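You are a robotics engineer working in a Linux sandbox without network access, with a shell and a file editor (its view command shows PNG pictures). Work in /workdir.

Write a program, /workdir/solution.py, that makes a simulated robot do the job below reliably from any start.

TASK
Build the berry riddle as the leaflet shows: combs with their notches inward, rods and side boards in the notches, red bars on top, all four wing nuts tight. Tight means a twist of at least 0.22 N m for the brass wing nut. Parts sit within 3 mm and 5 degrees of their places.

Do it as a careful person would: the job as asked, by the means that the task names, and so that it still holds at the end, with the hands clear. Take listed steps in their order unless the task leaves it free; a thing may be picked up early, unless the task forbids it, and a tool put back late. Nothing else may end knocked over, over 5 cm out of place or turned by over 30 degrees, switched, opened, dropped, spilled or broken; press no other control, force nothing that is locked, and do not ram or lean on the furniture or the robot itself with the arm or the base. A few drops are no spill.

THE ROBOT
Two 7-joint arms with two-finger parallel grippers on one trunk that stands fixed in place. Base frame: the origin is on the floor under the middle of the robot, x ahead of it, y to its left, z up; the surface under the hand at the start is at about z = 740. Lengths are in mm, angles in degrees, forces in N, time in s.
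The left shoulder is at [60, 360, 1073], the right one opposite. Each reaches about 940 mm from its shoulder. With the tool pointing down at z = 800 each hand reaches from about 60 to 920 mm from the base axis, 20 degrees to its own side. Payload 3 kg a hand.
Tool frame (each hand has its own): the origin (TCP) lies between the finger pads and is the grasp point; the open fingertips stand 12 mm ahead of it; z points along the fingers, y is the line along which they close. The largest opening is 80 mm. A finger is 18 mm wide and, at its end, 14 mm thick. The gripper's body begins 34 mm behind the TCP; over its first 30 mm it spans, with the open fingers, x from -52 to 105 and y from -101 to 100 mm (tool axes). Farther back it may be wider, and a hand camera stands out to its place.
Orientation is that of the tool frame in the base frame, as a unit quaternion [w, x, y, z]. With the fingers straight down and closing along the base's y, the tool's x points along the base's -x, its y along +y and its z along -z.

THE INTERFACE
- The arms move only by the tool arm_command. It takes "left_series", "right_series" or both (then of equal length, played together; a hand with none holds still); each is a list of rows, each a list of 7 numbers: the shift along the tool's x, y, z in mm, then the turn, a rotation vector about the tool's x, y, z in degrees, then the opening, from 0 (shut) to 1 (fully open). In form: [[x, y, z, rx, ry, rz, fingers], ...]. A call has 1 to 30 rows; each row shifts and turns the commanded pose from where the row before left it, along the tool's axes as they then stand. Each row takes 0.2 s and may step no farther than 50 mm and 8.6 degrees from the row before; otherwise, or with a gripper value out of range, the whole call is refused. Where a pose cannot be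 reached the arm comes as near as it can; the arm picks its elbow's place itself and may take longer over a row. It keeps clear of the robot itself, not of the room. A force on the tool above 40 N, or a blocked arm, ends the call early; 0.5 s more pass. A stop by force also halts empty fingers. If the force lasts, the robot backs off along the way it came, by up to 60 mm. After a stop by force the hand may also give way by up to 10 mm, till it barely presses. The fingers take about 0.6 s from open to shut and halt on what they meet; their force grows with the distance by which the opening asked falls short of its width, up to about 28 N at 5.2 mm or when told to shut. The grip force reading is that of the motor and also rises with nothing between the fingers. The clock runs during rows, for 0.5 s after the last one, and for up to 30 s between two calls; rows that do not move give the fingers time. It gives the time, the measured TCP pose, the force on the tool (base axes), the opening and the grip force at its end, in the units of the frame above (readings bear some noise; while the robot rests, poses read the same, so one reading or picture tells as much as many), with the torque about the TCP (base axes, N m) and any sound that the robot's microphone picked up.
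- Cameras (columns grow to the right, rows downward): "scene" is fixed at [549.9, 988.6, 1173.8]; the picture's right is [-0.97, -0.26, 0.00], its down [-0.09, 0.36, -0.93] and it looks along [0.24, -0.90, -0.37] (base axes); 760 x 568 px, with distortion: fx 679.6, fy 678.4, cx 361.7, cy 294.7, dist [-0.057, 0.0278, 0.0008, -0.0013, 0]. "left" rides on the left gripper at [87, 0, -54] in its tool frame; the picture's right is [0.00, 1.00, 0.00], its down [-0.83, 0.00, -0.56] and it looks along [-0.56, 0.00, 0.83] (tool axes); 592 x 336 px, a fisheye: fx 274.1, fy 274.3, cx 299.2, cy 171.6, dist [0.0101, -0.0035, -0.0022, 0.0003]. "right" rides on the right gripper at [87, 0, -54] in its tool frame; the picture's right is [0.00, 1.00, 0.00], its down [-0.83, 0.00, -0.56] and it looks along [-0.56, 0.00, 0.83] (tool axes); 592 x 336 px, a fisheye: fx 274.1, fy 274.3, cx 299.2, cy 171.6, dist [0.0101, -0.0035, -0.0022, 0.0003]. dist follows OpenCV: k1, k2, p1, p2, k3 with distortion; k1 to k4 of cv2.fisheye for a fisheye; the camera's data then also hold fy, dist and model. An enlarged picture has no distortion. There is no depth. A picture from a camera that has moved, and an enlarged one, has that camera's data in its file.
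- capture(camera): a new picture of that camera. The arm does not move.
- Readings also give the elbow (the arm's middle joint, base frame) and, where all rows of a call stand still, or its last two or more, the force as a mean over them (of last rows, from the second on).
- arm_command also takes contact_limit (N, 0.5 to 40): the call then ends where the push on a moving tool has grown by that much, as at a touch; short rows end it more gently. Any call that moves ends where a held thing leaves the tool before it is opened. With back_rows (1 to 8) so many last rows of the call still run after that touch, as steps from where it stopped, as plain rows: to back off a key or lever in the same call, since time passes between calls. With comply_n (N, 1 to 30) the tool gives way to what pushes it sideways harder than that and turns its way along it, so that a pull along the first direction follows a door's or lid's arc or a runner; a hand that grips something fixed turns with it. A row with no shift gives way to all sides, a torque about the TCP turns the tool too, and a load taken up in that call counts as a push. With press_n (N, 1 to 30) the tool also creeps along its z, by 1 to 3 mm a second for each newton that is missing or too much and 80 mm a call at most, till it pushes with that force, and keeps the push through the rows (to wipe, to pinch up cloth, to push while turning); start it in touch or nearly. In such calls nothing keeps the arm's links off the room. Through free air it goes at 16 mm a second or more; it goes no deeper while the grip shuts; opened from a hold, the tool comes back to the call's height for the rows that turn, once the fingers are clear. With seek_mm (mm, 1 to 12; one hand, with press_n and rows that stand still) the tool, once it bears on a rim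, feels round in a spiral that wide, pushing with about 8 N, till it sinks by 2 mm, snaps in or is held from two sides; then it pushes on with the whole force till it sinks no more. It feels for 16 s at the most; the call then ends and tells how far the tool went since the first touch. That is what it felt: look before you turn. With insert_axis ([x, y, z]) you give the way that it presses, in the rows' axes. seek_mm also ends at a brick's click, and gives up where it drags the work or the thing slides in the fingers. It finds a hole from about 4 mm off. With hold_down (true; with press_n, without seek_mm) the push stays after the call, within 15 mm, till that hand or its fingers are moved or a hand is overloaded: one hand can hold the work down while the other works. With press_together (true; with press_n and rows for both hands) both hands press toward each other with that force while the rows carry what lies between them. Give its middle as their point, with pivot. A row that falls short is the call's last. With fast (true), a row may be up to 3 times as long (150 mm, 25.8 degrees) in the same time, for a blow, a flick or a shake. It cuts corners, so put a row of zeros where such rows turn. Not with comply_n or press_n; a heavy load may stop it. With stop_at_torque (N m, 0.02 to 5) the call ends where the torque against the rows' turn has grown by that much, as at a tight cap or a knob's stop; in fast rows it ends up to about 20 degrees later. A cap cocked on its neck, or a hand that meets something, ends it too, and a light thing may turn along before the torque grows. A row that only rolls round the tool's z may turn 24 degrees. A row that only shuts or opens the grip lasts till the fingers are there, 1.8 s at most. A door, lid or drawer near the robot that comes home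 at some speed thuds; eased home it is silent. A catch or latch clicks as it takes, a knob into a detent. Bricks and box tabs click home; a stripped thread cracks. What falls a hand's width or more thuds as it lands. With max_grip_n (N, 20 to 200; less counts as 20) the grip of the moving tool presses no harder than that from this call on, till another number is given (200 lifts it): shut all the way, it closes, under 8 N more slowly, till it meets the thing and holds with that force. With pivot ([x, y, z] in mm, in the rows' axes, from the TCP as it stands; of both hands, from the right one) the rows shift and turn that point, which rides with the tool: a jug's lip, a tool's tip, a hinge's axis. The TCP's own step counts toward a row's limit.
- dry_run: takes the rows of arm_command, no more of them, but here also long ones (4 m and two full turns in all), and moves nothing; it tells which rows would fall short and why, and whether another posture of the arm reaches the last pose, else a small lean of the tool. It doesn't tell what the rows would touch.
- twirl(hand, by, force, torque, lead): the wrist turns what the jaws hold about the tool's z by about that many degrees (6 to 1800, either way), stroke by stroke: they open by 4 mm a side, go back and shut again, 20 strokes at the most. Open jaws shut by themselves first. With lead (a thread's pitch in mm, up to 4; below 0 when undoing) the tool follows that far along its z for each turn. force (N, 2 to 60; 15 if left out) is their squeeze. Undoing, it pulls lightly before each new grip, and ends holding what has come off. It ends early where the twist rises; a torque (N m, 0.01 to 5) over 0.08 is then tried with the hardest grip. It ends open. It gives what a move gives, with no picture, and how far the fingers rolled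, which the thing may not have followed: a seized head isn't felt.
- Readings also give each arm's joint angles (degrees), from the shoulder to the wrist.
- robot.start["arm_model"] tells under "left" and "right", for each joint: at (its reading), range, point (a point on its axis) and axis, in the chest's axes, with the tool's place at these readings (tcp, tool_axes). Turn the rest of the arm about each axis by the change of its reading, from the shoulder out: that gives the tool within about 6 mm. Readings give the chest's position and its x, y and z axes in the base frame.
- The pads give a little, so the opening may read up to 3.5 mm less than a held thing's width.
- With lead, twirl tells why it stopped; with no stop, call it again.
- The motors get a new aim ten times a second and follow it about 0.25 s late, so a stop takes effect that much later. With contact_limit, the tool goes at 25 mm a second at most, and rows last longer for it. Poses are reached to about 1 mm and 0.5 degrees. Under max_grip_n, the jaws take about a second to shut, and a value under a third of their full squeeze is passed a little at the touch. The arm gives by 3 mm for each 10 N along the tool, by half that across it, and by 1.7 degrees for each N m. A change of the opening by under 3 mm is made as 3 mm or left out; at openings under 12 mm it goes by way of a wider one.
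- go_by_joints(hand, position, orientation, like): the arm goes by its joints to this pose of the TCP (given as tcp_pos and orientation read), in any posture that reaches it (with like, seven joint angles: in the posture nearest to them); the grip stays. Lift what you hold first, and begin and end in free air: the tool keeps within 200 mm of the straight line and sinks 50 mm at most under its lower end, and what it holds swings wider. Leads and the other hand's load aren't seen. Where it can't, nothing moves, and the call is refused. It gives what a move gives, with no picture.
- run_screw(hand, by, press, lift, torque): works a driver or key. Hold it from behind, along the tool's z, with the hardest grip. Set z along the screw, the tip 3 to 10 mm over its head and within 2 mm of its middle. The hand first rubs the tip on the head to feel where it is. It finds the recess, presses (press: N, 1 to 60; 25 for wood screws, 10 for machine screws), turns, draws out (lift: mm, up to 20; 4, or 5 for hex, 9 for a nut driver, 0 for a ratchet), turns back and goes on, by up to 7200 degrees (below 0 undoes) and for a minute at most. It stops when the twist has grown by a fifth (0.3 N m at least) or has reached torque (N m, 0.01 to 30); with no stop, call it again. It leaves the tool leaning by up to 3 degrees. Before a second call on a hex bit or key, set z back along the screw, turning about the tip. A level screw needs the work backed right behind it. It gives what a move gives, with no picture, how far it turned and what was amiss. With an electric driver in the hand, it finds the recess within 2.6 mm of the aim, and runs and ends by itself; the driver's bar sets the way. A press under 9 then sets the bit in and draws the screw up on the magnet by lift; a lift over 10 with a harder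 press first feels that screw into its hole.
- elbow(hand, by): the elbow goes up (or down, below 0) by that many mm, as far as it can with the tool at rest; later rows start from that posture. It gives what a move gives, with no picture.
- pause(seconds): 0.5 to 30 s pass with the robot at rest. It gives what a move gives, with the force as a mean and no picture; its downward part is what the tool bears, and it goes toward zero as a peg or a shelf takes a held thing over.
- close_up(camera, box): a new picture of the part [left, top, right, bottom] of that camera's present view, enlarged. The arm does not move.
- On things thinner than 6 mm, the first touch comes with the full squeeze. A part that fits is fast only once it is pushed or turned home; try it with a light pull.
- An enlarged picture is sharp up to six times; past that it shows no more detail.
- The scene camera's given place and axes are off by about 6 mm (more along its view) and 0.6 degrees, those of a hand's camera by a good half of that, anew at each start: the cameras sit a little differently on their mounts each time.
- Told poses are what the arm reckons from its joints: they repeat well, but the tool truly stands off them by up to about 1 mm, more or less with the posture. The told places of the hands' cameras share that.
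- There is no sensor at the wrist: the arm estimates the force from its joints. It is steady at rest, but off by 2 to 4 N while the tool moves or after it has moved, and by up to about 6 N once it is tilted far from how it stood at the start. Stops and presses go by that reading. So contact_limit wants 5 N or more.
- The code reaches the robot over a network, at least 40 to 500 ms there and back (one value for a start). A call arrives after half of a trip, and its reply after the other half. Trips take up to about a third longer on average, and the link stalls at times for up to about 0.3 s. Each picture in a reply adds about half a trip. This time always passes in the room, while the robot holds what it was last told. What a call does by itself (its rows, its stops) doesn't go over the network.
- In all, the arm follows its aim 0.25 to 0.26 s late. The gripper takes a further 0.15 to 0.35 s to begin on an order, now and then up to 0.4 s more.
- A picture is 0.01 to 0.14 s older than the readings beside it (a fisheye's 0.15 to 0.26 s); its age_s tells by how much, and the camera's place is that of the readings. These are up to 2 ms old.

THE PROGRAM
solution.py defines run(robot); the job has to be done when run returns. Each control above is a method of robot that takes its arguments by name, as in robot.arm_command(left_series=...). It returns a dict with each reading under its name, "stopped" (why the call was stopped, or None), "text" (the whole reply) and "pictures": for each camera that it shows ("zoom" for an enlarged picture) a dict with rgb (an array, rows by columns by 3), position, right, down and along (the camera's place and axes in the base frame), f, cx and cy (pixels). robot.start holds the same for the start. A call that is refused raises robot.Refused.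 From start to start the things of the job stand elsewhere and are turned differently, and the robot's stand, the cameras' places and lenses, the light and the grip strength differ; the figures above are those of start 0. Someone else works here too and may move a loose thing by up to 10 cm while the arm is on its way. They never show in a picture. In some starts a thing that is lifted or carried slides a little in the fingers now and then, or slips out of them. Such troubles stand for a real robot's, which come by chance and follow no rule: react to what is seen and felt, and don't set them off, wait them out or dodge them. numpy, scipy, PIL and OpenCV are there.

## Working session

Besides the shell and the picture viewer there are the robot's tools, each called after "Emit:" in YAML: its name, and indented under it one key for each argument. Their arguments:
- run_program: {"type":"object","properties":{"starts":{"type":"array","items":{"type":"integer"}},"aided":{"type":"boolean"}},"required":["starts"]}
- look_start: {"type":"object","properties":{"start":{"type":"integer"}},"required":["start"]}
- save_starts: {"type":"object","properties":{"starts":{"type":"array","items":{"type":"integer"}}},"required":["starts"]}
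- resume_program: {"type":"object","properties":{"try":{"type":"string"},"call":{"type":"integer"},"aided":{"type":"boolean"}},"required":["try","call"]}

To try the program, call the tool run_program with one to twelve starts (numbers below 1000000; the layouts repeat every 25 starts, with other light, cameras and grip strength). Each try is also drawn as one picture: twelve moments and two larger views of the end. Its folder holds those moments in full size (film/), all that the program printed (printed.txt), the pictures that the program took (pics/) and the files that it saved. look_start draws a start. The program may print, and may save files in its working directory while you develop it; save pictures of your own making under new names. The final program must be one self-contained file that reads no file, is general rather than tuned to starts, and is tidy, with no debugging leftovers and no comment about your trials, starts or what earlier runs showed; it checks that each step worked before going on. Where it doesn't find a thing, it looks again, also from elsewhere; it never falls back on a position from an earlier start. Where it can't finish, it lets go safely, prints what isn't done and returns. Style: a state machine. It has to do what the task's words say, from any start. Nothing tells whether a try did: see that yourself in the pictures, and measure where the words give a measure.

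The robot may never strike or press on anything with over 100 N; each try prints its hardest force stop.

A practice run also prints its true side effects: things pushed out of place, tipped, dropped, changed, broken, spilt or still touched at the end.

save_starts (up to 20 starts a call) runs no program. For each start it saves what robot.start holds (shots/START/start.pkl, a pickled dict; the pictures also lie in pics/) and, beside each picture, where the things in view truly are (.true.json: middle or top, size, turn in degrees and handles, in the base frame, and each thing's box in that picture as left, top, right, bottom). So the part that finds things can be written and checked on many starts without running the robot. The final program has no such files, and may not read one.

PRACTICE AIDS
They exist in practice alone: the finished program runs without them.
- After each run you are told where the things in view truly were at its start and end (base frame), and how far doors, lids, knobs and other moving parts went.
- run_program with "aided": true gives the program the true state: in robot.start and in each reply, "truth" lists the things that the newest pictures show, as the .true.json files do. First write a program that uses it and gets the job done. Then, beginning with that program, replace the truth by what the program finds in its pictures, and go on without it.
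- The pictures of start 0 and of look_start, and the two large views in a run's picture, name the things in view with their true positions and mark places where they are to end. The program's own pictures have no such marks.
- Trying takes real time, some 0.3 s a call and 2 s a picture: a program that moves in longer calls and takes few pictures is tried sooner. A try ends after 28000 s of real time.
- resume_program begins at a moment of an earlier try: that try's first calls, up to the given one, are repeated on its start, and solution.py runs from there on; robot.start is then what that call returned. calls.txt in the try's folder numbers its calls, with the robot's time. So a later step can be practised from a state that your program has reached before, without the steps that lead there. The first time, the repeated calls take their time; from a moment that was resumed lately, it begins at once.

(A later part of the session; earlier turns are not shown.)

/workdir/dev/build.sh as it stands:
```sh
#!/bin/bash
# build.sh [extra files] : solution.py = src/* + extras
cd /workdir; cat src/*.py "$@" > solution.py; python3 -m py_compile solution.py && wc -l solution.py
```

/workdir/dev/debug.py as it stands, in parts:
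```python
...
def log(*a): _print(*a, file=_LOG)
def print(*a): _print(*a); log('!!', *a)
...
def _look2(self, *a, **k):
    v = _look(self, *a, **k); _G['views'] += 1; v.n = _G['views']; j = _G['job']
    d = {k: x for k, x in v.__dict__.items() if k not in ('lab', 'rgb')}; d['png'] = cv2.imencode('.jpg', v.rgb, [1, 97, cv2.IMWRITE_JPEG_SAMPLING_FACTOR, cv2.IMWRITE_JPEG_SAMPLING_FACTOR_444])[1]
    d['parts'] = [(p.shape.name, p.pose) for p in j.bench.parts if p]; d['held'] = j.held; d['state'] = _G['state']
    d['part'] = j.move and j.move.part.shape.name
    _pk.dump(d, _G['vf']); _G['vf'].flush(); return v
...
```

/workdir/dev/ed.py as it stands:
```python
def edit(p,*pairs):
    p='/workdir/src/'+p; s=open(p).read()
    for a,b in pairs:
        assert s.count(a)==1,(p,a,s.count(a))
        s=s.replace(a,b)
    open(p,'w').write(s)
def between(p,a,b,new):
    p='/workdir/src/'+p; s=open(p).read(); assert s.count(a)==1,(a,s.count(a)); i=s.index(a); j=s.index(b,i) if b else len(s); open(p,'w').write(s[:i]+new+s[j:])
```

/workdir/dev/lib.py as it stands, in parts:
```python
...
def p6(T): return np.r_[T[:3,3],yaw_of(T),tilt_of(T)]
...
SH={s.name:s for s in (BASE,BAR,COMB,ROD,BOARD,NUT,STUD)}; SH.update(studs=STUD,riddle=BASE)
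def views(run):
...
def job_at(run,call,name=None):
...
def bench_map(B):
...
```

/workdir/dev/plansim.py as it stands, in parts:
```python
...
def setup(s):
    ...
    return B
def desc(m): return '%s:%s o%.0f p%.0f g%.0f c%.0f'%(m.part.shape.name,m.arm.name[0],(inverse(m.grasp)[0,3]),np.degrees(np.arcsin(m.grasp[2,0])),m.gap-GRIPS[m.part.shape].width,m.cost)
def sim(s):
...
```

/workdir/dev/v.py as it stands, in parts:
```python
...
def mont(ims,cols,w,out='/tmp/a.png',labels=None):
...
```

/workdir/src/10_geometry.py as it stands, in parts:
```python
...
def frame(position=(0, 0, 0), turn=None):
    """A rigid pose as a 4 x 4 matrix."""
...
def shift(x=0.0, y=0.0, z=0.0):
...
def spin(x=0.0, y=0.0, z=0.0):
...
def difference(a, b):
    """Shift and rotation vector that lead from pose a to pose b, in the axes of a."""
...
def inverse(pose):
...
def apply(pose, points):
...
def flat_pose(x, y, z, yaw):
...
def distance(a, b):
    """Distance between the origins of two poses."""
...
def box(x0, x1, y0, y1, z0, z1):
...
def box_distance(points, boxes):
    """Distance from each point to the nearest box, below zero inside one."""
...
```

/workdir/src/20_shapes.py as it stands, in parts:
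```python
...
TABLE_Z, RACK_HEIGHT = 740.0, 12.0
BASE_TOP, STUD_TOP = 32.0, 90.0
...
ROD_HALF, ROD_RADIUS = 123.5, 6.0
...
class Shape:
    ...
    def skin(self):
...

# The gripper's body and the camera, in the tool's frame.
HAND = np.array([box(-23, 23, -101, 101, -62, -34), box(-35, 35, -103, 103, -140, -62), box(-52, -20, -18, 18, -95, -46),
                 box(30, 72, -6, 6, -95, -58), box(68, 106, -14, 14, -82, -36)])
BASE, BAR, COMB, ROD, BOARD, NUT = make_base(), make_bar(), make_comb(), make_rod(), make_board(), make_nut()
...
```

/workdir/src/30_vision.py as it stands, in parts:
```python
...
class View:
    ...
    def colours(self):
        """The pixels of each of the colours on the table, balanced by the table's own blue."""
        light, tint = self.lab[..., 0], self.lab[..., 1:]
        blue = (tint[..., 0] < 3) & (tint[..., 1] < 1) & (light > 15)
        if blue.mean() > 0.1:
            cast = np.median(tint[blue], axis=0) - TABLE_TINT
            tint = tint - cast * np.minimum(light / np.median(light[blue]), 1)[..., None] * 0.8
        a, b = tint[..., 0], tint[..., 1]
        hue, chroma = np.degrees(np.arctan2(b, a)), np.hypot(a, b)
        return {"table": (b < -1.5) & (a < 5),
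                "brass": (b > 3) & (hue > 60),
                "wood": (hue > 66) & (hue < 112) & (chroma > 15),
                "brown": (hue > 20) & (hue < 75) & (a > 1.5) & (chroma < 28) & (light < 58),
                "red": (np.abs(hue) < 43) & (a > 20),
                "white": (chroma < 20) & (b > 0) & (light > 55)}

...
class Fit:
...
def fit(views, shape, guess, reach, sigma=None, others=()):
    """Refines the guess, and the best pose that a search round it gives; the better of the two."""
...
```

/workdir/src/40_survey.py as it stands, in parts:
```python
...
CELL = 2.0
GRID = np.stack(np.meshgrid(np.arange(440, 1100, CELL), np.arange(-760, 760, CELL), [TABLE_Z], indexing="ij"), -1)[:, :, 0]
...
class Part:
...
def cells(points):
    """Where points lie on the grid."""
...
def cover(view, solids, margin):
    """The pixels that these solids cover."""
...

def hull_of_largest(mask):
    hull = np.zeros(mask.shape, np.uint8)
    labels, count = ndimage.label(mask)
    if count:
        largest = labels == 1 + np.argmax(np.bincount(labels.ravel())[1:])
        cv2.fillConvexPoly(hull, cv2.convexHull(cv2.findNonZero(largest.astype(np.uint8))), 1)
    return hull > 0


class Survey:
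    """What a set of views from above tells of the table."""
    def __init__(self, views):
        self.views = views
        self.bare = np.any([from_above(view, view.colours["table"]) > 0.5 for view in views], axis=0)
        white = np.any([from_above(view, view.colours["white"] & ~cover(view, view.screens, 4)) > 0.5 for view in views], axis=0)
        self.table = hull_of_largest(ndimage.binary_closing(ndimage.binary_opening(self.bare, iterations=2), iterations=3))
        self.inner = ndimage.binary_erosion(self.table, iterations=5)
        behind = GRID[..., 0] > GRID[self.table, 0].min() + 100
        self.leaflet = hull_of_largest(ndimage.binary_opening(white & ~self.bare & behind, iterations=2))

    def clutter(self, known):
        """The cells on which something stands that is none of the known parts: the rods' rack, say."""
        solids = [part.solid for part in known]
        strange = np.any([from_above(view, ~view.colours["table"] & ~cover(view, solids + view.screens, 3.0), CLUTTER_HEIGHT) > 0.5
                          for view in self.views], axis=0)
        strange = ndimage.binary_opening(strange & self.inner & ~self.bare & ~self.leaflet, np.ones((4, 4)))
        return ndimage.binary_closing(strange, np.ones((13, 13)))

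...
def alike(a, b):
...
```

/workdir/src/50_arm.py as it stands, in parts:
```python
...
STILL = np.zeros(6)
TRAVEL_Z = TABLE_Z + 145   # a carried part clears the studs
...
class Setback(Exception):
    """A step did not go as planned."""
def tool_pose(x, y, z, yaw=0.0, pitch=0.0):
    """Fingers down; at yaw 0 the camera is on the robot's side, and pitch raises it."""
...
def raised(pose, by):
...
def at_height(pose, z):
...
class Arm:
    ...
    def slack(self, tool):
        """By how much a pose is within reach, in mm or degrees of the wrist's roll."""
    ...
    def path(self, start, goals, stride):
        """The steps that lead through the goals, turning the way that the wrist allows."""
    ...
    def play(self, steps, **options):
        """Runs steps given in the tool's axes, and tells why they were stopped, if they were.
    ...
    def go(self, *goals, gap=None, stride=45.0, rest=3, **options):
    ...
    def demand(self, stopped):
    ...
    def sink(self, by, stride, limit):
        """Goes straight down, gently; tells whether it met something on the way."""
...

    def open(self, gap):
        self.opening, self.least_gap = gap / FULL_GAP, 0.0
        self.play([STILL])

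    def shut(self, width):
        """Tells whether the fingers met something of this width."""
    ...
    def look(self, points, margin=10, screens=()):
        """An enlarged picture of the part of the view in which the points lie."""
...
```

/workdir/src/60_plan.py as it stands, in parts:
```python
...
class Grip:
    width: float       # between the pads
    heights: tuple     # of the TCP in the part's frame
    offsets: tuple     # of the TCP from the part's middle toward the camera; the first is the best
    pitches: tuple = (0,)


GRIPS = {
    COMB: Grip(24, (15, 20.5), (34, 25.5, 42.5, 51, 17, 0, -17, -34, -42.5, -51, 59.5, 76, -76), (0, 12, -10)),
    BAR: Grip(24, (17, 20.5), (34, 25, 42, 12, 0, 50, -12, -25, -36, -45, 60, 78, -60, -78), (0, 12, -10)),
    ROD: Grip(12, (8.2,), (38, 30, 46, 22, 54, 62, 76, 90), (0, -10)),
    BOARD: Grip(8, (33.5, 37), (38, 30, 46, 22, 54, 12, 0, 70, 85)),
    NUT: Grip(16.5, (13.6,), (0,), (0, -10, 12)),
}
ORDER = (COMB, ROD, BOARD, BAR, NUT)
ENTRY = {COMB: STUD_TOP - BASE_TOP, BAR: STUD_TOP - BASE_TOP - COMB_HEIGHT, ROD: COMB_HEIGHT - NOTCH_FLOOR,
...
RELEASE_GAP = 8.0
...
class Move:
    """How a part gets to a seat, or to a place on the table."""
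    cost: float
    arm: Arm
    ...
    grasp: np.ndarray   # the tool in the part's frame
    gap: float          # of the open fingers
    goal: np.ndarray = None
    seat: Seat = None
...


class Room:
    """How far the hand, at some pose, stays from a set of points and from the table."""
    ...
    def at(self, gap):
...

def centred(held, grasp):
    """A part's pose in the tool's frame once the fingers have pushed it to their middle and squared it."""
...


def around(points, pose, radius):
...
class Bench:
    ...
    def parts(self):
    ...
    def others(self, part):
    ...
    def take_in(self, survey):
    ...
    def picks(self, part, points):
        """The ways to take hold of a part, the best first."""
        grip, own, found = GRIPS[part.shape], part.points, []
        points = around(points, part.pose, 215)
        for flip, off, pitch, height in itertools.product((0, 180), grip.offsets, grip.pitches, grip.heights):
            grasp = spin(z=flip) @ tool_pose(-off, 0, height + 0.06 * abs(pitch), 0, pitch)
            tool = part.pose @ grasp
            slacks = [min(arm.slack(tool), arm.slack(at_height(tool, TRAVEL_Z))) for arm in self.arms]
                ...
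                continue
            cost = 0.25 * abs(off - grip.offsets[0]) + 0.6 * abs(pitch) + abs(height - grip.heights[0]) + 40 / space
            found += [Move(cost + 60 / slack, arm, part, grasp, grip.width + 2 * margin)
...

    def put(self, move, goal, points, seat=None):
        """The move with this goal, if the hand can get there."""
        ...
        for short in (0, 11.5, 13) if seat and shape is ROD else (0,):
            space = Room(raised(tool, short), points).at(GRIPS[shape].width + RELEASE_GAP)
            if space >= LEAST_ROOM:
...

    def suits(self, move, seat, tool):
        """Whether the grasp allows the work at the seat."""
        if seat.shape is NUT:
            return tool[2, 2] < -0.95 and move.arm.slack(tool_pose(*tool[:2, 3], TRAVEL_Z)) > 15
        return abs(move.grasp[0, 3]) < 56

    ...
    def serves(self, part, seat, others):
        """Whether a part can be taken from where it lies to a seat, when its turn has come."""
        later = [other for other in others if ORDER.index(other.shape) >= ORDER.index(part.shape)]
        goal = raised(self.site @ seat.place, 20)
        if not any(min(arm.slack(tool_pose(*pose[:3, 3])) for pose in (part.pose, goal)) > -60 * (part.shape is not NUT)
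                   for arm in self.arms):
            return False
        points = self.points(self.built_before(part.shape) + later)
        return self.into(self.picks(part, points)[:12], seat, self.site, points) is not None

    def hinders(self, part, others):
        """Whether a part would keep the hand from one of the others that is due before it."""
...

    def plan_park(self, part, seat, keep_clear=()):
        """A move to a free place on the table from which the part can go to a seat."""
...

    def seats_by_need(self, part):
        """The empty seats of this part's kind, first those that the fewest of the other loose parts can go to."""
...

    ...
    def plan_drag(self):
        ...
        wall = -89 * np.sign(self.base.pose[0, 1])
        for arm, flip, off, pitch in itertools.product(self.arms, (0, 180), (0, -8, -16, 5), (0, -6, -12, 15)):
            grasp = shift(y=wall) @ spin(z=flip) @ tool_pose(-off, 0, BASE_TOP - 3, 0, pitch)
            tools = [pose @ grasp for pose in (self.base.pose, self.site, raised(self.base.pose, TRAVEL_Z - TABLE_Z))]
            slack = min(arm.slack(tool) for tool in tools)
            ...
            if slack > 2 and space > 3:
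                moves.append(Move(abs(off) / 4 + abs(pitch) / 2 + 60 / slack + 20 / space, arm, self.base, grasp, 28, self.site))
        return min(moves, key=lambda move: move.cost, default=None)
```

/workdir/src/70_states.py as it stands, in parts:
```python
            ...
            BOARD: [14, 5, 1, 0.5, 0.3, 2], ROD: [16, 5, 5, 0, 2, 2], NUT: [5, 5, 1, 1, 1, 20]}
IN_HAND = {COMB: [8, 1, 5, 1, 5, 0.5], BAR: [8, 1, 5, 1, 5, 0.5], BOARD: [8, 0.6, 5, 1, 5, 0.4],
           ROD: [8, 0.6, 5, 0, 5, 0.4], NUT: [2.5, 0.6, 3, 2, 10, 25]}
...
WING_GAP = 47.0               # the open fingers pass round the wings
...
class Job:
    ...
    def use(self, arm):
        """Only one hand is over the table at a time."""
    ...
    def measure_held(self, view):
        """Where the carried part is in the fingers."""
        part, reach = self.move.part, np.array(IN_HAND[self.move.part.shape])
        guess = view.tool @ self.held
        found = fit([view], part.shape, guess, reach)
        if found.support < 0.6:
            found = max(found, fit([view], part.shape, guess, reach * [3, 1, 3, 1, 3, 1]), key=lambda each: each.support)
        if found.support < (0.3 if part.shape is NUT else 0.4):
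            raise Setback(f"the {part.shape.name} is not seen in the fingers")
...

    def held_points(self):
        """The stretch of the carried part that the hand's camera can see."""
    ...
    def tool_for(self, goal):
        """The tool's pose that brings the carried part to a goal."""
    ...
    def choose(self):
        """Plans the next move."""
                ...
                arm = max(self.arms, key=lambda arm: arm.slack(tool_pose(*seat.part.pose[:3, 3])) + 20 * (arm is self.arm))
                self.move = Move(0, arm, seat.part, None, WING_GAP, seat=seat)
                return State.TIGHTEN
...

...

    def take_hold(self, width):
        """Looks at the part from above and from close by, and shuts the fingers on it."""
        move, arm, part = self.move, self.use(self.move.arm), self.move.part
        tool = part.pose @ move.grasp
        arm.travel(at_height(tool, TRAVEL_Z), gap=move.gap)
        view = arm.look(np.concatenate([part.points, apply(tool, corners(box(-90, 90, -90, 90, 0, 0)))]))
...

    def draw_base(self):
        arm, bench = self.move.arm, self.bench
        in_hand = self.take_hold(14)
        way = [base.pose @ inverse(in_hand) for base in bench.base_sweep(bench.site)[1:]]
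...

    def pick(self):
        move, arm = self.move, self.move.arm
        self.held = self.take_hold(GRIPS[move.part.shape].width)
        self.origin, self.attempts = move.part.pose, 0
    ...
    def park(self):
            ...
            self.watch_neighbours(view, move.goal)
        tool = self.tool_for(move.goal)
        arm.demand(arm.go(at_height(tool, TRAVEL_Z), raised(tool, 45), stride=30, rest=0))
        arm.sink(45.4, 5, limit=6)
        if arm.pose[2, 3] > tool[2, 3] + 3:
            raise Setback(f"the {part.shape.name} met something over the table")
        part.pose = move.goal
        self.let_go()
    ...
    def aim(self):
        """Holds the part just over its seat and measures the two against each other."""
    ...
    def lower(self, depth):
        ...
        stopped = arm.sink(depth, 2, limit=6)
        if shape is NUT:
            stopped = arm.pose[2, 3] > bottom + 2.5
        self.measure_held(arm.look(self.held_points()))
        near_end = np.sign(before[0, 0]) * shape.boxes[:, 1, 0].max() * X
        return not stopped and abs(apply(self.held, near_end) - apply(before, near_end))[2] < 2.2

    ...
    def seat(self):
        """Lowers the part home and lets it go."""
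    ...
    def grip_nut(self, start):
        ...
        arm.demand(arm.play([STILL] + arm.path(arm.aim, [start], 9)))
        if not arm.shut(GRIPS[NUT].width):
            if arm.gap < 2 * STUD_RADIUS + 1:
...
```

View /tmp/a.png

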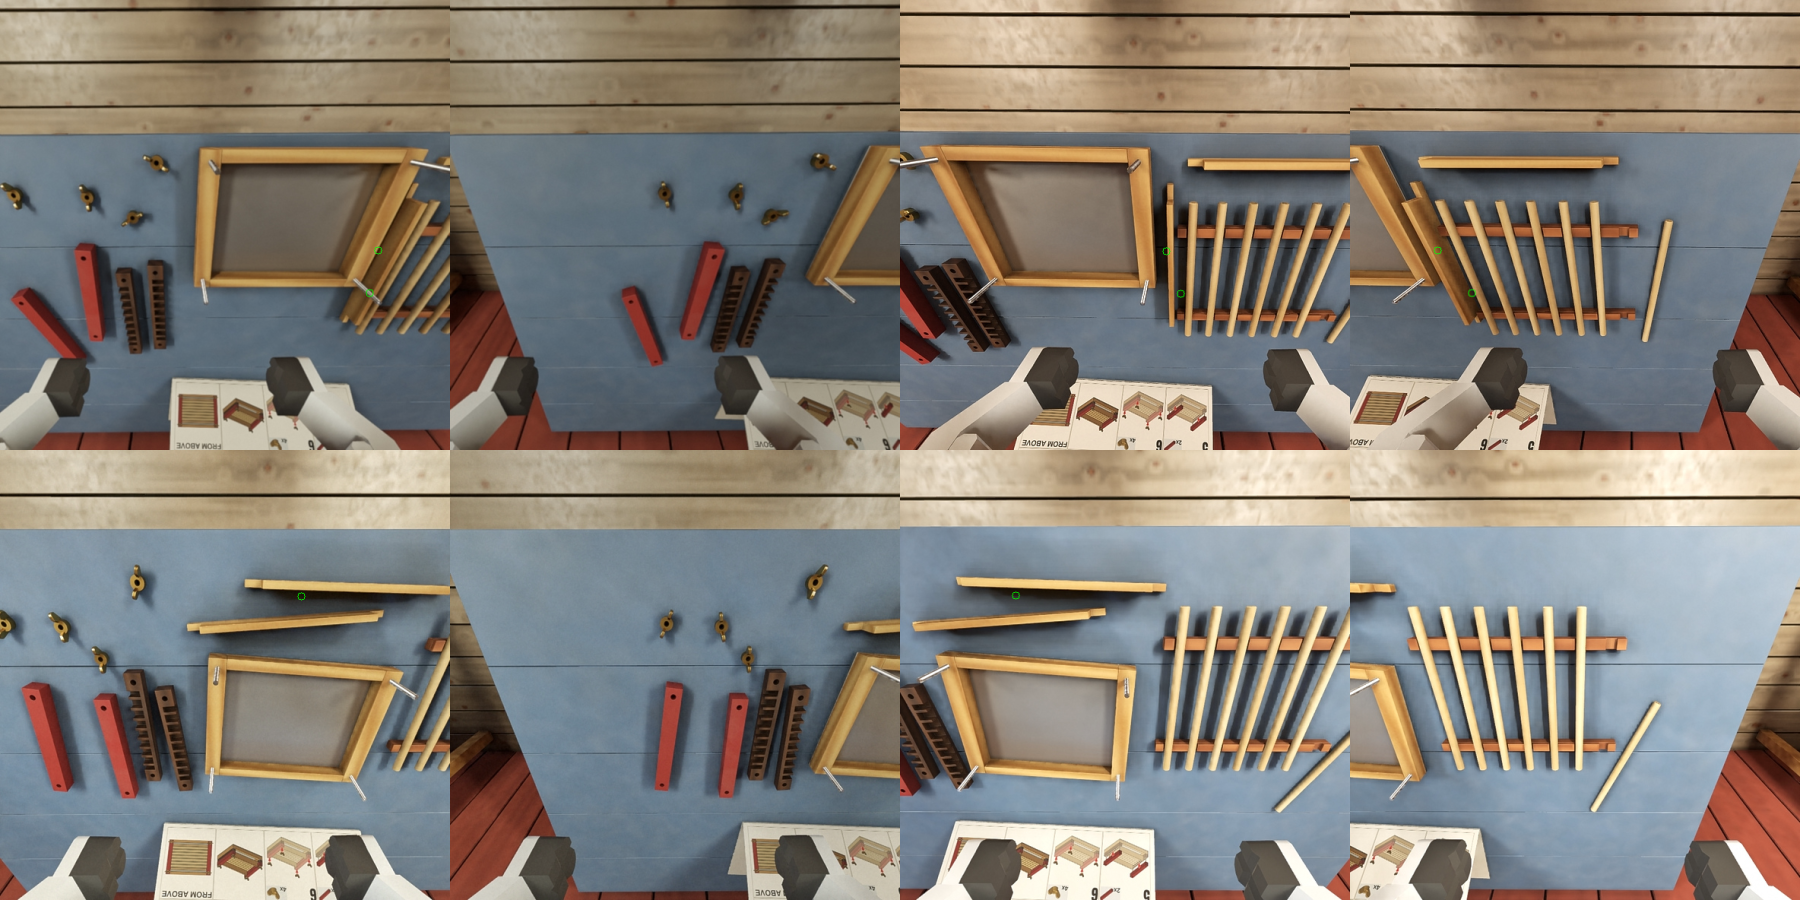

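```bash
cd /workdir && cat > /tmp/e.py <<'E'
import sys; sys.path.insert(0,'dev')
from ed import *
edit('30_vision.py',("""                "white": (chroma""","""                "bright": (chroma > 13) & (b > 3),
                "white": (chroma"""))
edit('40_survey.py',("""def hull_of_largest(mask):
    hull = np.zeros(mask.shape, np.uint8)
    labels, count = ndimage.label(mask)
    if count:
        largest = labels == 1 + np.argmax(np.bincount(labels.ravel())[1:])
        cv2.fillConvexPoly(hull, cv2.convexHull(cv2.findNonZero(largest.astype(np.uint8))), 1)
    return hull > 0
""","""def hull(mask):
    filled = np.zeros(mask.shape, np.uint8)
    if mask.any():
        cv2.fillConvexPoly(filled, cv2.convexHull(cv2.findNonZero(mask.astype(np.uint8))), 1)
    return filled > 0


def patches_of(mask, least):
    \"\"\"The connected patches of at least so many cells.\"\"\"
    labels, _ = ndimage.label(mask)
    return [labels == label for label in 1 + np.flatnonzero(np.bincount(labels.ravel())[1:] >= least)]
"""),
("""        self.table = hull_of_largest(ndimage.binary_closing(ndimage.binary_opening(self.bare, iterations=2), iterations=3))
""","""        nothing = np.zeros_like(self.bare)
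        blue = ndimage.binary_closing(ndimage.binary_opening(self.bare, iterations=2), iterations=3)
        self.table = hull(max(patches_of(blue, 500), key=np.sum, default=nothing))
"""),
("""        behind = GRID[..., 0] > GRID[self.table, 0].min() + 100
        self.leaflet = hull_of_largest(ndimage.binary_opening(white & ~self.bare & behind, iterations=2))
""","""        white = ndimage.binary_opening(white & ~self.bare & ndimage.binary_dilation(self.table, iterations=15), iterations=2)
        self.leaflet = hull(max(patches_of(white, 300), key=lambda patch: GRID[patch, 0].mean(), default=nothing))
"""),
("""~view.colours["table"] & ~cover(view, solids + view.screens, 3.0)""","""view.colours["bright"] & ~cover(view, solids + view.screens, 3.0)"""))
edit('20_shapes.py',("""# The gripper's body and the camera, in the tool's frame.
""","""# The gripper's body, the camera and the wrist, in the tool's frame.
"""),("""box(68, 106, -14, 14, -82, -36)])""","""box(68, 106, -14, 14, -82, -36), box(-65, 65, -65, 65, -330, -140)])"""))
edit('60_plan.py',("""    pitches: tuple = (0,)
""","""    pitches: tuple = (0,)
    turns: tuple = (0,)
"""),("""    NUT: Grip(16.5, (13.6,), (0,), (0, -10, 12)),""","""    NUT: Grip(16.5, (13.6,), (0,), (0, -10, 12, 30, 44), (0, -22, 22)),"""),
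("""def centred(""",'''def grasp_pose(off, height, pitch):
    """A pitched tool keeps its pads over the same point, and its tips at the same height."""
    sin, cos = math.sin(math.radians(pitch)), math.cos(math.radians(pitch))
    return tool_pose(8 * sin - off, 0, height - 12.2 * (1 - cos) + 6 * abs(sin), 0, pitch)


def centred('''),
("""        for flip, off, pitch, height in itertools.product((0, 180), grip.offsets, grip.pitches, grip.heights):
            grasp = spin(z=flip) @ tool_pose(-off, 0, height + 0.06 * abs(pitch), 0, pitch)
""","""        for flip, turn, off, pitch, height in itertools.product((0, 180), grip.turns, grip.offsets, grip.pitches, grip.heights):
            grasp = spin(z=flip + turn) @ grasp_pose(off, height, pitch)
"""),
("""0.6 * abs(pitch) + abs(height - grip.heights[0]) + 40 / space""","""0.6 * abs(pitch) + 0.4 * abs(turn) + abs(height - grip.heights[0]) + 40 / space"""),
("""        goal = raised(self.site @ seat.place, 20)
        if not any(min(arm.slack(tool_pose(*pose[:3, 3])) for pose in (part.pose, goal)) > -60 * (part.shape is not NUT)
                   for arm in self.arms):
            return False
""",""),
("""[:12], seat""","""[:24], seat"""))
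between('60_plan.py',"    def plan_park(","    def seats_by_need(",'''    def free_spots(self, part, keep_clear):
        """Poses on the table with room round them, first the roomy ones that are near and not at the table's edge."""
        shape, free = part.shape, self.free.copy()
        for other in [*self.others(part), *keep_clear]:
            if other.shape is BASE:
                cv2.fillConvexPoly(free.view(np.uint8), cv2.convexHull(np.c_[cells(other.points)[::-1]].astype(np.int32)), 0)
            free[cells(other.points)] = False
        space, edge = ndimage.distance_transform_edt(free) * CELL, GRID[self.free, 0].min()
        outline, spots = shape.skin[shape.skin[:, 2] < shape.skin[:, 2].min() + 4][::3], []
        for place in GRID[::5, ::6][space[::5, ::6] > 20]:
            for yaw in range(0, 180, 30 if shape is NUT else 90):
                pose = flat_pose(*place[:2], TABLE_Z + ROD_RADIUS * (shape is ROD), yaw)
                points = apply(pose, outline)
                least = space[cells(points)].min()
                if least > 15 and distance(pose, part.pose) > 25:
                    way = distance(pose, part.pose) + 0.5 * distance(pose, self.site)
                    spots.append((way + 6 * max(0, 40 - least) + 50 * max(0, 25 - least) + 3 * max(0, edge + 90 - place[0]), pose))
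        return [pose for _, pose in sorted(spots, key=lambda spot: spot[0])]

    def plan_park(self, part, seat, keep_clear=()):
        """A move to a free place on the table from which the part can go to a seat."""
        shape, points = part.shape, self.points(self.others(part))
        picks, loose = self.picks(part, points), [other for other in self.loose if other is not part]
        picks = [move for arm in self.arms for move in [move for move in picks if move.arm is arm][:6]]
        stretch = 0 if shape is NUT else 60
        builders = [arm for arm in self.arms if arm.slack(tool_pose(*(self.site @ seat.place)[:2, 3], TRAVEL_Z)) > -stretch]
        tried, effort = [], 0
        for pose in self.free_spots(part, keep_clear) if picks else []:
            tool = tool_pose(*pose[:3, 3])
            if (not any(arm.slack(tool) > -stretch for arm in builders) or not any(move.arm.slack(tool) > -stretch for move in picks)
                    or shape is not NUT and any(alike(pose, other) for other in tried[-300:])):
                continue
            tried.append(pose)
            near = around(points, pose, 215)
            moves = [self.put(move, pose @ spin(z=way), near) for move in picks for way in (0, 180)]
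            move = min(filter(None, moves), key=lambda move: move.cost, default=None)
            if move and self.serves(Part(shape, move.goal), seat, loose) and not self.hinders(Part(shape, move.goal), loose):
                return move
            effort += (1 if shape is NUT else 5) * (move is not None)
            if effort > 400:
                break
        return None

''')
edit('70_states.py',("""        tool = self.tool_for(move.goal)
        arm.demand(arm.go(at_height(tool, TRAVEL_Z), raised(tool, 45), stride=30, rest=0))
        arm.sink(45.4, 5, limit=6)
        if arm.pose[2, 3] > tool[2, 3] + 3:
            raise Setback(f"the {part.shape.name} met something over the table")
""","""        for height in (45, 15, 15):   # it may have slid in the fingers, and touch too early
            tool = self.tool_for(move.goal)
            arm.demand(arm.go(at_height(tool, arm.aim[2, 3] + 5), raised(tool, height), stride=30, rest=0))
            arm.sink(height + 0.4, 5, limit=6)
            if arm.pose[2, 3] < tool[2, 3] + 2:
                break
            arm.demand(arm.go(raised(arm.aim, 10), stride=5))
            self.measure_held(arm.look(self.held_points()))
        else:
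            raise Setback(f"the {part.shape.name} met something over the table")
"""),
("""        if shape is NUT:
            stopped = arm.pose[2, 3] > bottom + 2.5
""","""        if shape is NUT:
            if arm.pose[2, 3] > bottom + 2.5:
                arm.feel_way()
            stopped = arm.pose[2, 3] > bottom + 2.5
"""))
edit('50_arm.py',("""    def open(self, gap):""",'''    def feel_way(self):
        """Feels round on a rim till the tool sinks in."""
        self.play([STILL] * 2, press_n=8, seek_mm=3)
        self.aim = self.pose

    def open(self, gap):'''))
E
python3 /tmp/e.py; cat >> dev/debug.py <<'E'
_feel = Arm.feel_way
def _feel2(self):
    p = self.pose; _feel(self); log('    feel', difference(p, self.pose), self.force, 't%.0f' % _G['t'], self.readings['text'][:300].replace('\n', ' '))
Arm.feel_way = _feel2
E
cat > /tmp/t.py <<'E'
from lib import *
import time
ims=[]
for s,c in ((9,700),(11,704),(10,50),(6,347)):
    J=job_at(f'025_start{s}',c,'CHOOSE'); B=J.bench; V=views(f'025_start{s}')
    ks=[k for k in V if V[k].state=='SURVEY']; ks=ks[4:8] if s==6 else ks[:4] if s==10 else ks[-4:]
    for k in ks: V[k].corrections=J.arms[0].corrections
    keep=B.loose
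    if s==6: B.loose=[Part(SH[n],p) for n,p in V[ks[-1]+1].parts[1:]]
    built=[s_.part for s_ in B.seats]
    B.take_in(Survey([V[k] for k in ks])); B.loose=keep
    ims.append(bench_map(B)); t=time.time()
    st=J.choose(); m=J.move; print(s,st,time.time()-t,m and (m.arm.name,m.part.shape.name,p6(m.part.pose),p6(m.goal),p6(m.grasp)))
mont(ims,2,760)
E
./py /tmp/t.py
```

```text
9 State.PICK 1.3191249370574951 ('right', 'nut', array([ 625.85, -371.84,  740.  ,  167.98,    0.  ]), array([ 620., -196.,  740., -120.,    0.]), array([  0. ,   0. ,  13.6,  -0. , 180. ]))
11 State.PICK 1.163419246673584 ('right', 'nut', array([ 660.5 , -210.33,  740.  ,   34.86,    0.  ]), array([ 620., -184.,  740.,   60.,    0.]), array([  -1.29,   -0.52,   14.46, -158.  ,  170.  ]))
10 State.PICK 0.5055315494537354 ('right', 'board', array([661.48, -37.31, 740.  ,  93.64,   0.  ]), array([ 840., -328.,  740.,    0.,    0.]), array([-38. ,   0. ,  33.5, 180. , 180. ]))
6 State.PICK 0.028162240982055664 ('left', 'rod', array([768.4 , 182.88, 760.39,   0.03,   0.26]), array([645.3 ,  -2.27, 786.07,  89.62,   0.  ]), array([ 38. ,  -0. ,   8.2,  -0. , 180. ]))
```

View /tmp/a.png

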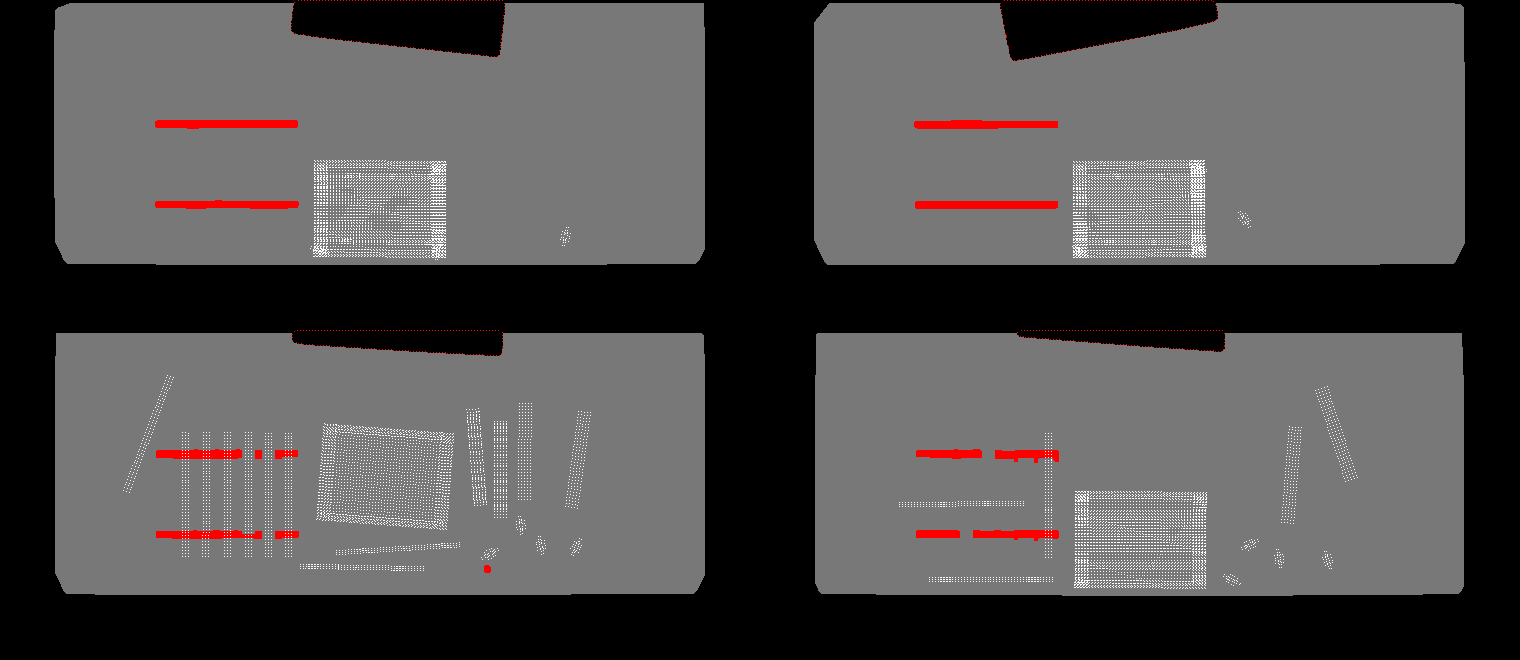

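```bash
cd /workdir && (./py dev/plansim.py $(seq 0 12) > /tmp/p1.txt & ./py dev/plansim.py $(seq 13 24) > /tmp/p2.txt; wait); cat /tmp/p1.txt /tmp/p2.txt | cut -c1-260; dev/build.sh dev/debug.py
```

```text
0 n15; y0; nut r (610,-208,60); bd r (720,-328,180); bd l (600,296,-90); drag c4 t3
1 n15; y0; bd r (720,-352,180); bd l (610,296,-90); drag c4; relay nut r (600,-220,-60) t4
2 n15; y0; bd r (720,-340,180); bd l (600,296,-90); drag c5; relay nut r (600,-220,-60) t4
3 n15; y0; nut r (620,-196,30); bd r (700,-280,-90); bd l (610,284,-90); drag c15; nut:r o1 p-10 g12 c43 t4
4 n15; y0; bd r (730,-412,180); bd l (600,296,-90); drag c4; relay bar r (840,-328,90); relay nut r (680,-184,-60); nut:r o1 p-10 g12 c30 t3
5 n15; y0; bd r (680,-292,-90); bd l (600,296,-90); drag c7; nut:r o1 p-10 g12 c30 t2
6 n15; y0; nut r (610,-184,60); bd r (720,-352,180); bd l (600,296,-90); drag c7; nut:r o1 p-10 g12 c52 t3
7 n15; y0; nut r (620,-196,30); bd r (730,-424,180); bd l (600,296,-90); drag c5; nut:r o1 p-10 g12 c43 t3
8 n15; y0; nut r (610,-208,60); bd r (730,-388,180); bd r (730,-436,180); drag c4; comb:r o-34 p0 g4 c36 t3
9 n15; y0; nut r (610,176,120); bd r (610,-304,-90); bd r (660,-424,-90); drag c3; nut:l o1 p-10 g12 c35 t3
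10 n15; y0; bd l (600,296,-90); bd r (660,-292,-90); drag c4; relay nut r (650,-196,-60) t3
11 n15; y0; bd l (600,296,-90); bd r (670,-400,-90); drag c4; nut:r o1 p-10 g12 c32; relay nut l (600,-184,30); nut:r o1 p-10 g12 c32 t3
12 n15; y0; nut r (590,-208,60); bd r (720,-340,180); bd r (730,-448,180); drag c4; nut:r o-1 p12 g12 c46 t3
13 n15; y0; nut r (650,-220,90); nut r (610,-184,30); bd l (600,296,-90); bd r (680,-292,-90); drag c8; nut:r o1 p-10 g12 c35 t3
14 n15; y0; bd r (680,-376,-90); bd l (600,296,-90); drag c6; relay nut r (660,-196,-60) t3
15 n15; y0; nut r (620,-184,60); bd r (710,-328,180); bd r (730,-472,180); drag c4; nut:r o1 p-10 g12 c31 t3
16 n15; y0; nut r (620,-184,60); bd r (660,-292,-90); bd l (600,296,-90); drag c4 t4
17 n15; y0; bd r (660,-388,-90); bd l (600,296,-90); drag c4; relay nut r (600,-220,-60) t3
18 n15; y0; bd l (600,296,-90); bd r (690,-388,-90); drag c6 t2
19 n15; y0; bd r (680,-292,-90); bd l (600,296,-90); drag c5; comb:r o-36 p12 g6 c35; bar:r o42 p12 g12 c45 t2
20 n15; y0; nut r (610,-184,30); bd r (720,-340,180); bd r (730,-448,180); drag c4; nut:r o1 p-10 g12 c36 t3
21 n15; y0; bd r (720,-340,180); bd l (610,296,-90); drag c8; relay nut r (600,-220,-60) t3
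22 n15; y0; bd r (730,-424,180); bd r (730,-472,180); drag c4; nut:r o-1 p12 g12 c33 t2
23 n15; y0; bd r (660,-400,-90); bd l (600,296,-90); drag c4; nut:r o1 p-10 g12 c31 t2
24 n15; y0; nut r (660,-208,30); nut r (610,-184,60); bd r (680,-376,-90); bd r (640,-376,-90); drag c5; STUCK nut t3
1962 solution.py
```

```bash
cd /workdir && cat > /tmp/t.py <<'E'
from plansim import *
import plansim
B=setup(24); plansim.setup=lambda s:B
print(sim(24))
print([(p.shape.name,p6(p.pose)) for p in B.loose],[ (s.place[:2,3],bool(s.part)) for s in B.seats[-4:]])
for p in B.loose:
    pk=B.picks(p,B.points(B.others(p))); print([desc(m) for m in pk[:5]])
E
./py /tmp/t.py
```

```text
24 n15; y0; park nut r (660,-208,30); park nut r (610,-184,60); park board r (680,-376,-90); park board r (640,-376,-90); drag c5; STUCK nut t3
[('nut', array([ 660., -208.,  740.,   30.,    0.]))] [(array([-118.,  -83.]), False), (array([-118.,   83.]), False), (array([118., -83.]), True), (array([118.,  83.]), False)]
[]
```

```bash
cd /workdir && cat >> /tmp/t.py <<'E'
p=B.loose[0]; pts=B.points(B.others(p))
for flip,turn,pitch in itertools.product((0,180),(0,22),(0,30,44)):
    tool=p.pose@spin(z=flip+turn)@grasp_pose(0,13.6,pitch); R=Room(tool,pts)
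    print(flip,turn,pitch,[round(a.slack(tool)) for a in B.arms],Room(tool,p.points).body,R.body,R.at(28),[round(box_distance(apply(inverse(tool),pts),HAND[i:i+1]).min()) for i in range(6)])
E
./py /tmp/t.py | tail -12
```

```text
0 0 0 [-27, 127] 8.0 -13.200000000000045 -13.200000000000045 [-13, -2, 36, 88, 96, 67]
0 0 30 [-67, 66] 8.0 -19.352609439349067 -19.352609439349067 [-14, -19, 14, 67, 82, 14]
0 0 44 [-91, 11] 8.0 -30.622468823922816 -30.622468823922816 [-14, -31, 8, 54, 72, -2]
0 22 0 [-27, 149] 8.0 -2.3999999999999773 -2.3999999999999773 [-1, -2, 26, 98, 121, 70]
0 22 30 [-28, 84] 8.0 -19.58793105236296 -19.58793105236296 [-14, -20, -3, 64, 91, 14]
0 22 44 [-36, 36] 8.0 -30.615839995440638 -30.615839995440638 [-14, -31, -11, 43, 72, -6]
180 0 0 [-27, 5] 8.0 -13.200000000000045 -13.200000000000045 [-13, -2, 72, 37, 13, 67]
180 0 30 [-9, 5] 8.0 -4.891839923890473 -4.891839923890473 [-5, 0, 85, 63, 38, 66]
180 0 44 [-10, 5] 8.0 -0.9982860317792017 -0.9982860317792017 [-1, 0, 88, 75, 55, 72]
180 22 0 [-27, -17] 8.0 -8.211134174461847 -8.211134174461847 [-1, -2, 83, 18, -8, 70]
180 22 30 [-47, -17] 8.0 8.0 8.0 [17, 15, 102, 56, 26, 86]
180 22 44 [-63, -17] 8.0 8.0 8.0 [26, 33, 108, 75, 49, 100]
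```

```bash
cd /workdir && cat > /tmp/e.py <<'E'
import sys; sys.path.insert(0,'dev')
from ed import *
edit('60_plan.py',("""    turns: tuple = (0,)
""","""    turns: tuple = (0,)
    cost: float = 0.0  # a grip that costs is only for moving a part aside
"""),
("""    COMB: Grip(24, (15, 20.5), (34, 25.5, 42.5, 51, 17, 0, -17, -34, -42.5, -51, 59.5, 76, -76), (0, 12, -10)),
    BAR: Grip(24, (17, 20.5), (34, 25, 42, 12, 0, 50, -12, -25, -36, -45, 60, 78, -60, -78), (0, 12, -10)),
    ROD: Grip(12, (8.2,), (38, 30, 46, 22, 54, 62, 76, 90), (0, -10)),
    BOARD: Grip(8, (33.5, 37), (38, 30, 46, 22, 54, 12, 0, 70, 85)),
    NUT: Grip(16.5, (13.6,), (0,), (0, -10, 12, 30, 44), (0, -22, 22)),
""","""    COMB: [Grip(24, (15, 20.5), (34, 25.5, 42.5, 51, 17, 0, -17, -34, -42.5, -51, 59.5, 76, -76), (0, 12, -10))],
    BAR: [Grip(24, (17, 20.5), (34, 25, 42, 12, 0, 50, -12, -25, -36, -45, 60, 78, -60, -78), (0, 12, -10))],
    ROD: [Grip(12, (8.2,), (38, 30, 46, 22, 54, 62, 76, 90), (0, -10))],
    BOARD: [Grip(8, (33.5, 37), (38, 30, 46, 22, 54, 12, 0, 70, 85))],
    NUT: [Grip(16.5, (13.6,), (0,), (0, -10, 12, -15, 30, 44), (0, -22, 22)),
          Grip(35.8, (18,), (0,), (0, -15, 25, 44), (90,), cost=25)],
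"""),
("""    gap: float          # of the open fingers
""","""    grip: Grip
    gap: float          # of the open fingers
"""),
("""        grip, own, found = GRIPS[part.shape], part.points, []
        points = around(points, part.pose, 215)
        for flip, turn, off, pitch, height in itertools.product((0, 180), grip.turns, grip.offsets, grip.pitches, grip.heights):
""","""        own, points, found = part.points, around(points, part.pose, 260), []
        for grip, flip, turn, off, pitch, height in (way for grip in GRIPS[part.shape] for way in grip.ways()):
"""),
("""            cost = 0.25 * abs(off - grip.offsets[0]) + 0.6 * abs(pitch) + 0.4 * abs(turn) + abs(height - grip.heights[0]) + 40 / space
            found += [Move(cost + 60 / slack, arm, part, grasp, grip.width + 2 * margin)
""","""            cost = (grip.cost + 0.25 * abs(off - grip.offsets[0]) + 0.6 * abs(pitch) + 0.4 * abs(turn - grip.turns[0])
                    + abs(height - grip.heights[0]) + 40 / space)
            found += [Move(cost + 60 / slack, arm, part, grasp, grip, grip.width + 2 * margin)
"""),
("""    cost: float = 0.0  # a grip that costs is only for moving a part aside
""","""    cost: float = 0.0  # a grip that costs is only for moving a part aside

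    def ways(self):
        return itertools.product([self], (0, 180), self.turns, self.offsets, self.pitches, self.heights)
"""),
("""at(GRIPS[shape].width + RELEASE_GAP)""","""at(move.grip.width + RELEASE_GAP)"""),
("""        if seat.shape is NUT:
            return tool""","""        if move.grip.cost:
            return False
        if seat.shape is NUT:
            return tool"""),
("""self.base, grasp, 28, self.site""","""self.base, grasp, WALL_GRIP, 28, self.site"""),
("""        for arm, flip, off, pitch in itertools.product(self.arms, (0, 180), (0, -8, -16, 5), (0, -6, -12, 15)):
            grasp = shift(y=wall) @ spin(z=flip) @ tool_pose(-off, 0, BASE_TOP - 3, 0, pitch)
""","""        for arm, (_, flip, _, off, pitch, height) in itertools.product(self.arms, WALL_GRIP.ways()):
            grasp = shift(y=wall) @ spin(z=flip) @ tool_pose(-off, 0, height, 0, pitch)
"""),
("""ORDER = (COMB""","""WALL_GRIP = Grip(14, (BASE_TOP - 3,), (0, -8, -16, 5), (0, -6, -12, 15))
ORDER = (COMB"""),
("""[:24], seat""","""[:30], seat"""))
edit('70_states.py',("def take_hold(self, width):","def take_hold(self):"),
("""        move, arm, part = self.move, self.use(self.move.arm), self.move.part
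        tool = part.pose @ move.grasp
""","""        move, arm, part, width = self.move, self.use(self.move.arm), self.move.part, self.move.grip.width
        tool = part.pose @ move.grasp
"""),("self.take_hold(14)","self.take_hold()"),("self.take_hold(GRIPS[move.part.shape].width)","self.take_hold()"),
("arm.shut(GRIPS[NUT].width)","arm.shut(self.move.grip.width)"),("Move(0, arm, seat.part, None, WING_GAP","Move(0, arm, seat.part, None, GRIPS[NUT][0], WING_GAP"),
("""        part, reach = self.move.part, np.array(IN_HAND[self.move.part.shape])
        guess = view.tool @ self.held
        found = fit([view], part.shape, guess, reach)
        if found.support < 0.6:
            found = max(found, fit([view], part.shape, guess, reach * [3, 1, 3, 1, 3, 1]), key=lambda each: each.support)
""","""        part, found = self.move.part, Fit(None)
        for widen in (1, [3, 1, 3, 1, 3, 1]):
            if found.support < 0.6:
                reach = np.reshape(np.multiply(IN_HAND[part.shape], widen), (2, 3)) @ np.abs(self.held[:3, :3]).round()
                found = max(found, fit([view], part.shape, view.tool @ self.held, reach.ravel()), key=lambda each: each.support)
"""),
("""IN_HAND = {""","""# The same for a carried part, in the tool's axes.
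IN_HAND = {"""))
E
python3 /tmp/e.py; sed -i 's/GRIPS\[m.part.shape\].width/m.grip.width/' dev/plansim.py; ./py dev/plansim.py 24 6 12; dev/build.sh dev/debug.py
```

```text
24 n15; y0; bd r (670,-304,-90); bd r (620,-376,-90); drag c5; relay nut r (660,-208,30); nut:r o2 p-15 g12 c33; relay nut r (660,-208,30); nut:r o2 p-15 g12 c36 t5
6 n15; y0; bd r (720,-352,180); bd l (600,296,-90); drag c7; nut:r o1 p-10 g12 c31; relay nut r (680,-208,30); nut:r o2 p-15 g12 c35 t3
12 n15; y0; bd r (720,-340,180); bd r (730,-448,180); drag c4; nut:r o2 p-15 g12 c37; relay nut r (600,-220,-60) t3
1972 solution.py
```

```bash
cd /workdir && sed -i "s/    d\['part'\] = j.move and j.move.part.shape.name/    d['part'] = j.move and j.move.part.shape.name; d['truth'] = _G.get('truth'); d['call'] = _G['calls']/" dev/debug.py && dev/build.sh dev/debug.py
```

```text
1972 solution.py
```

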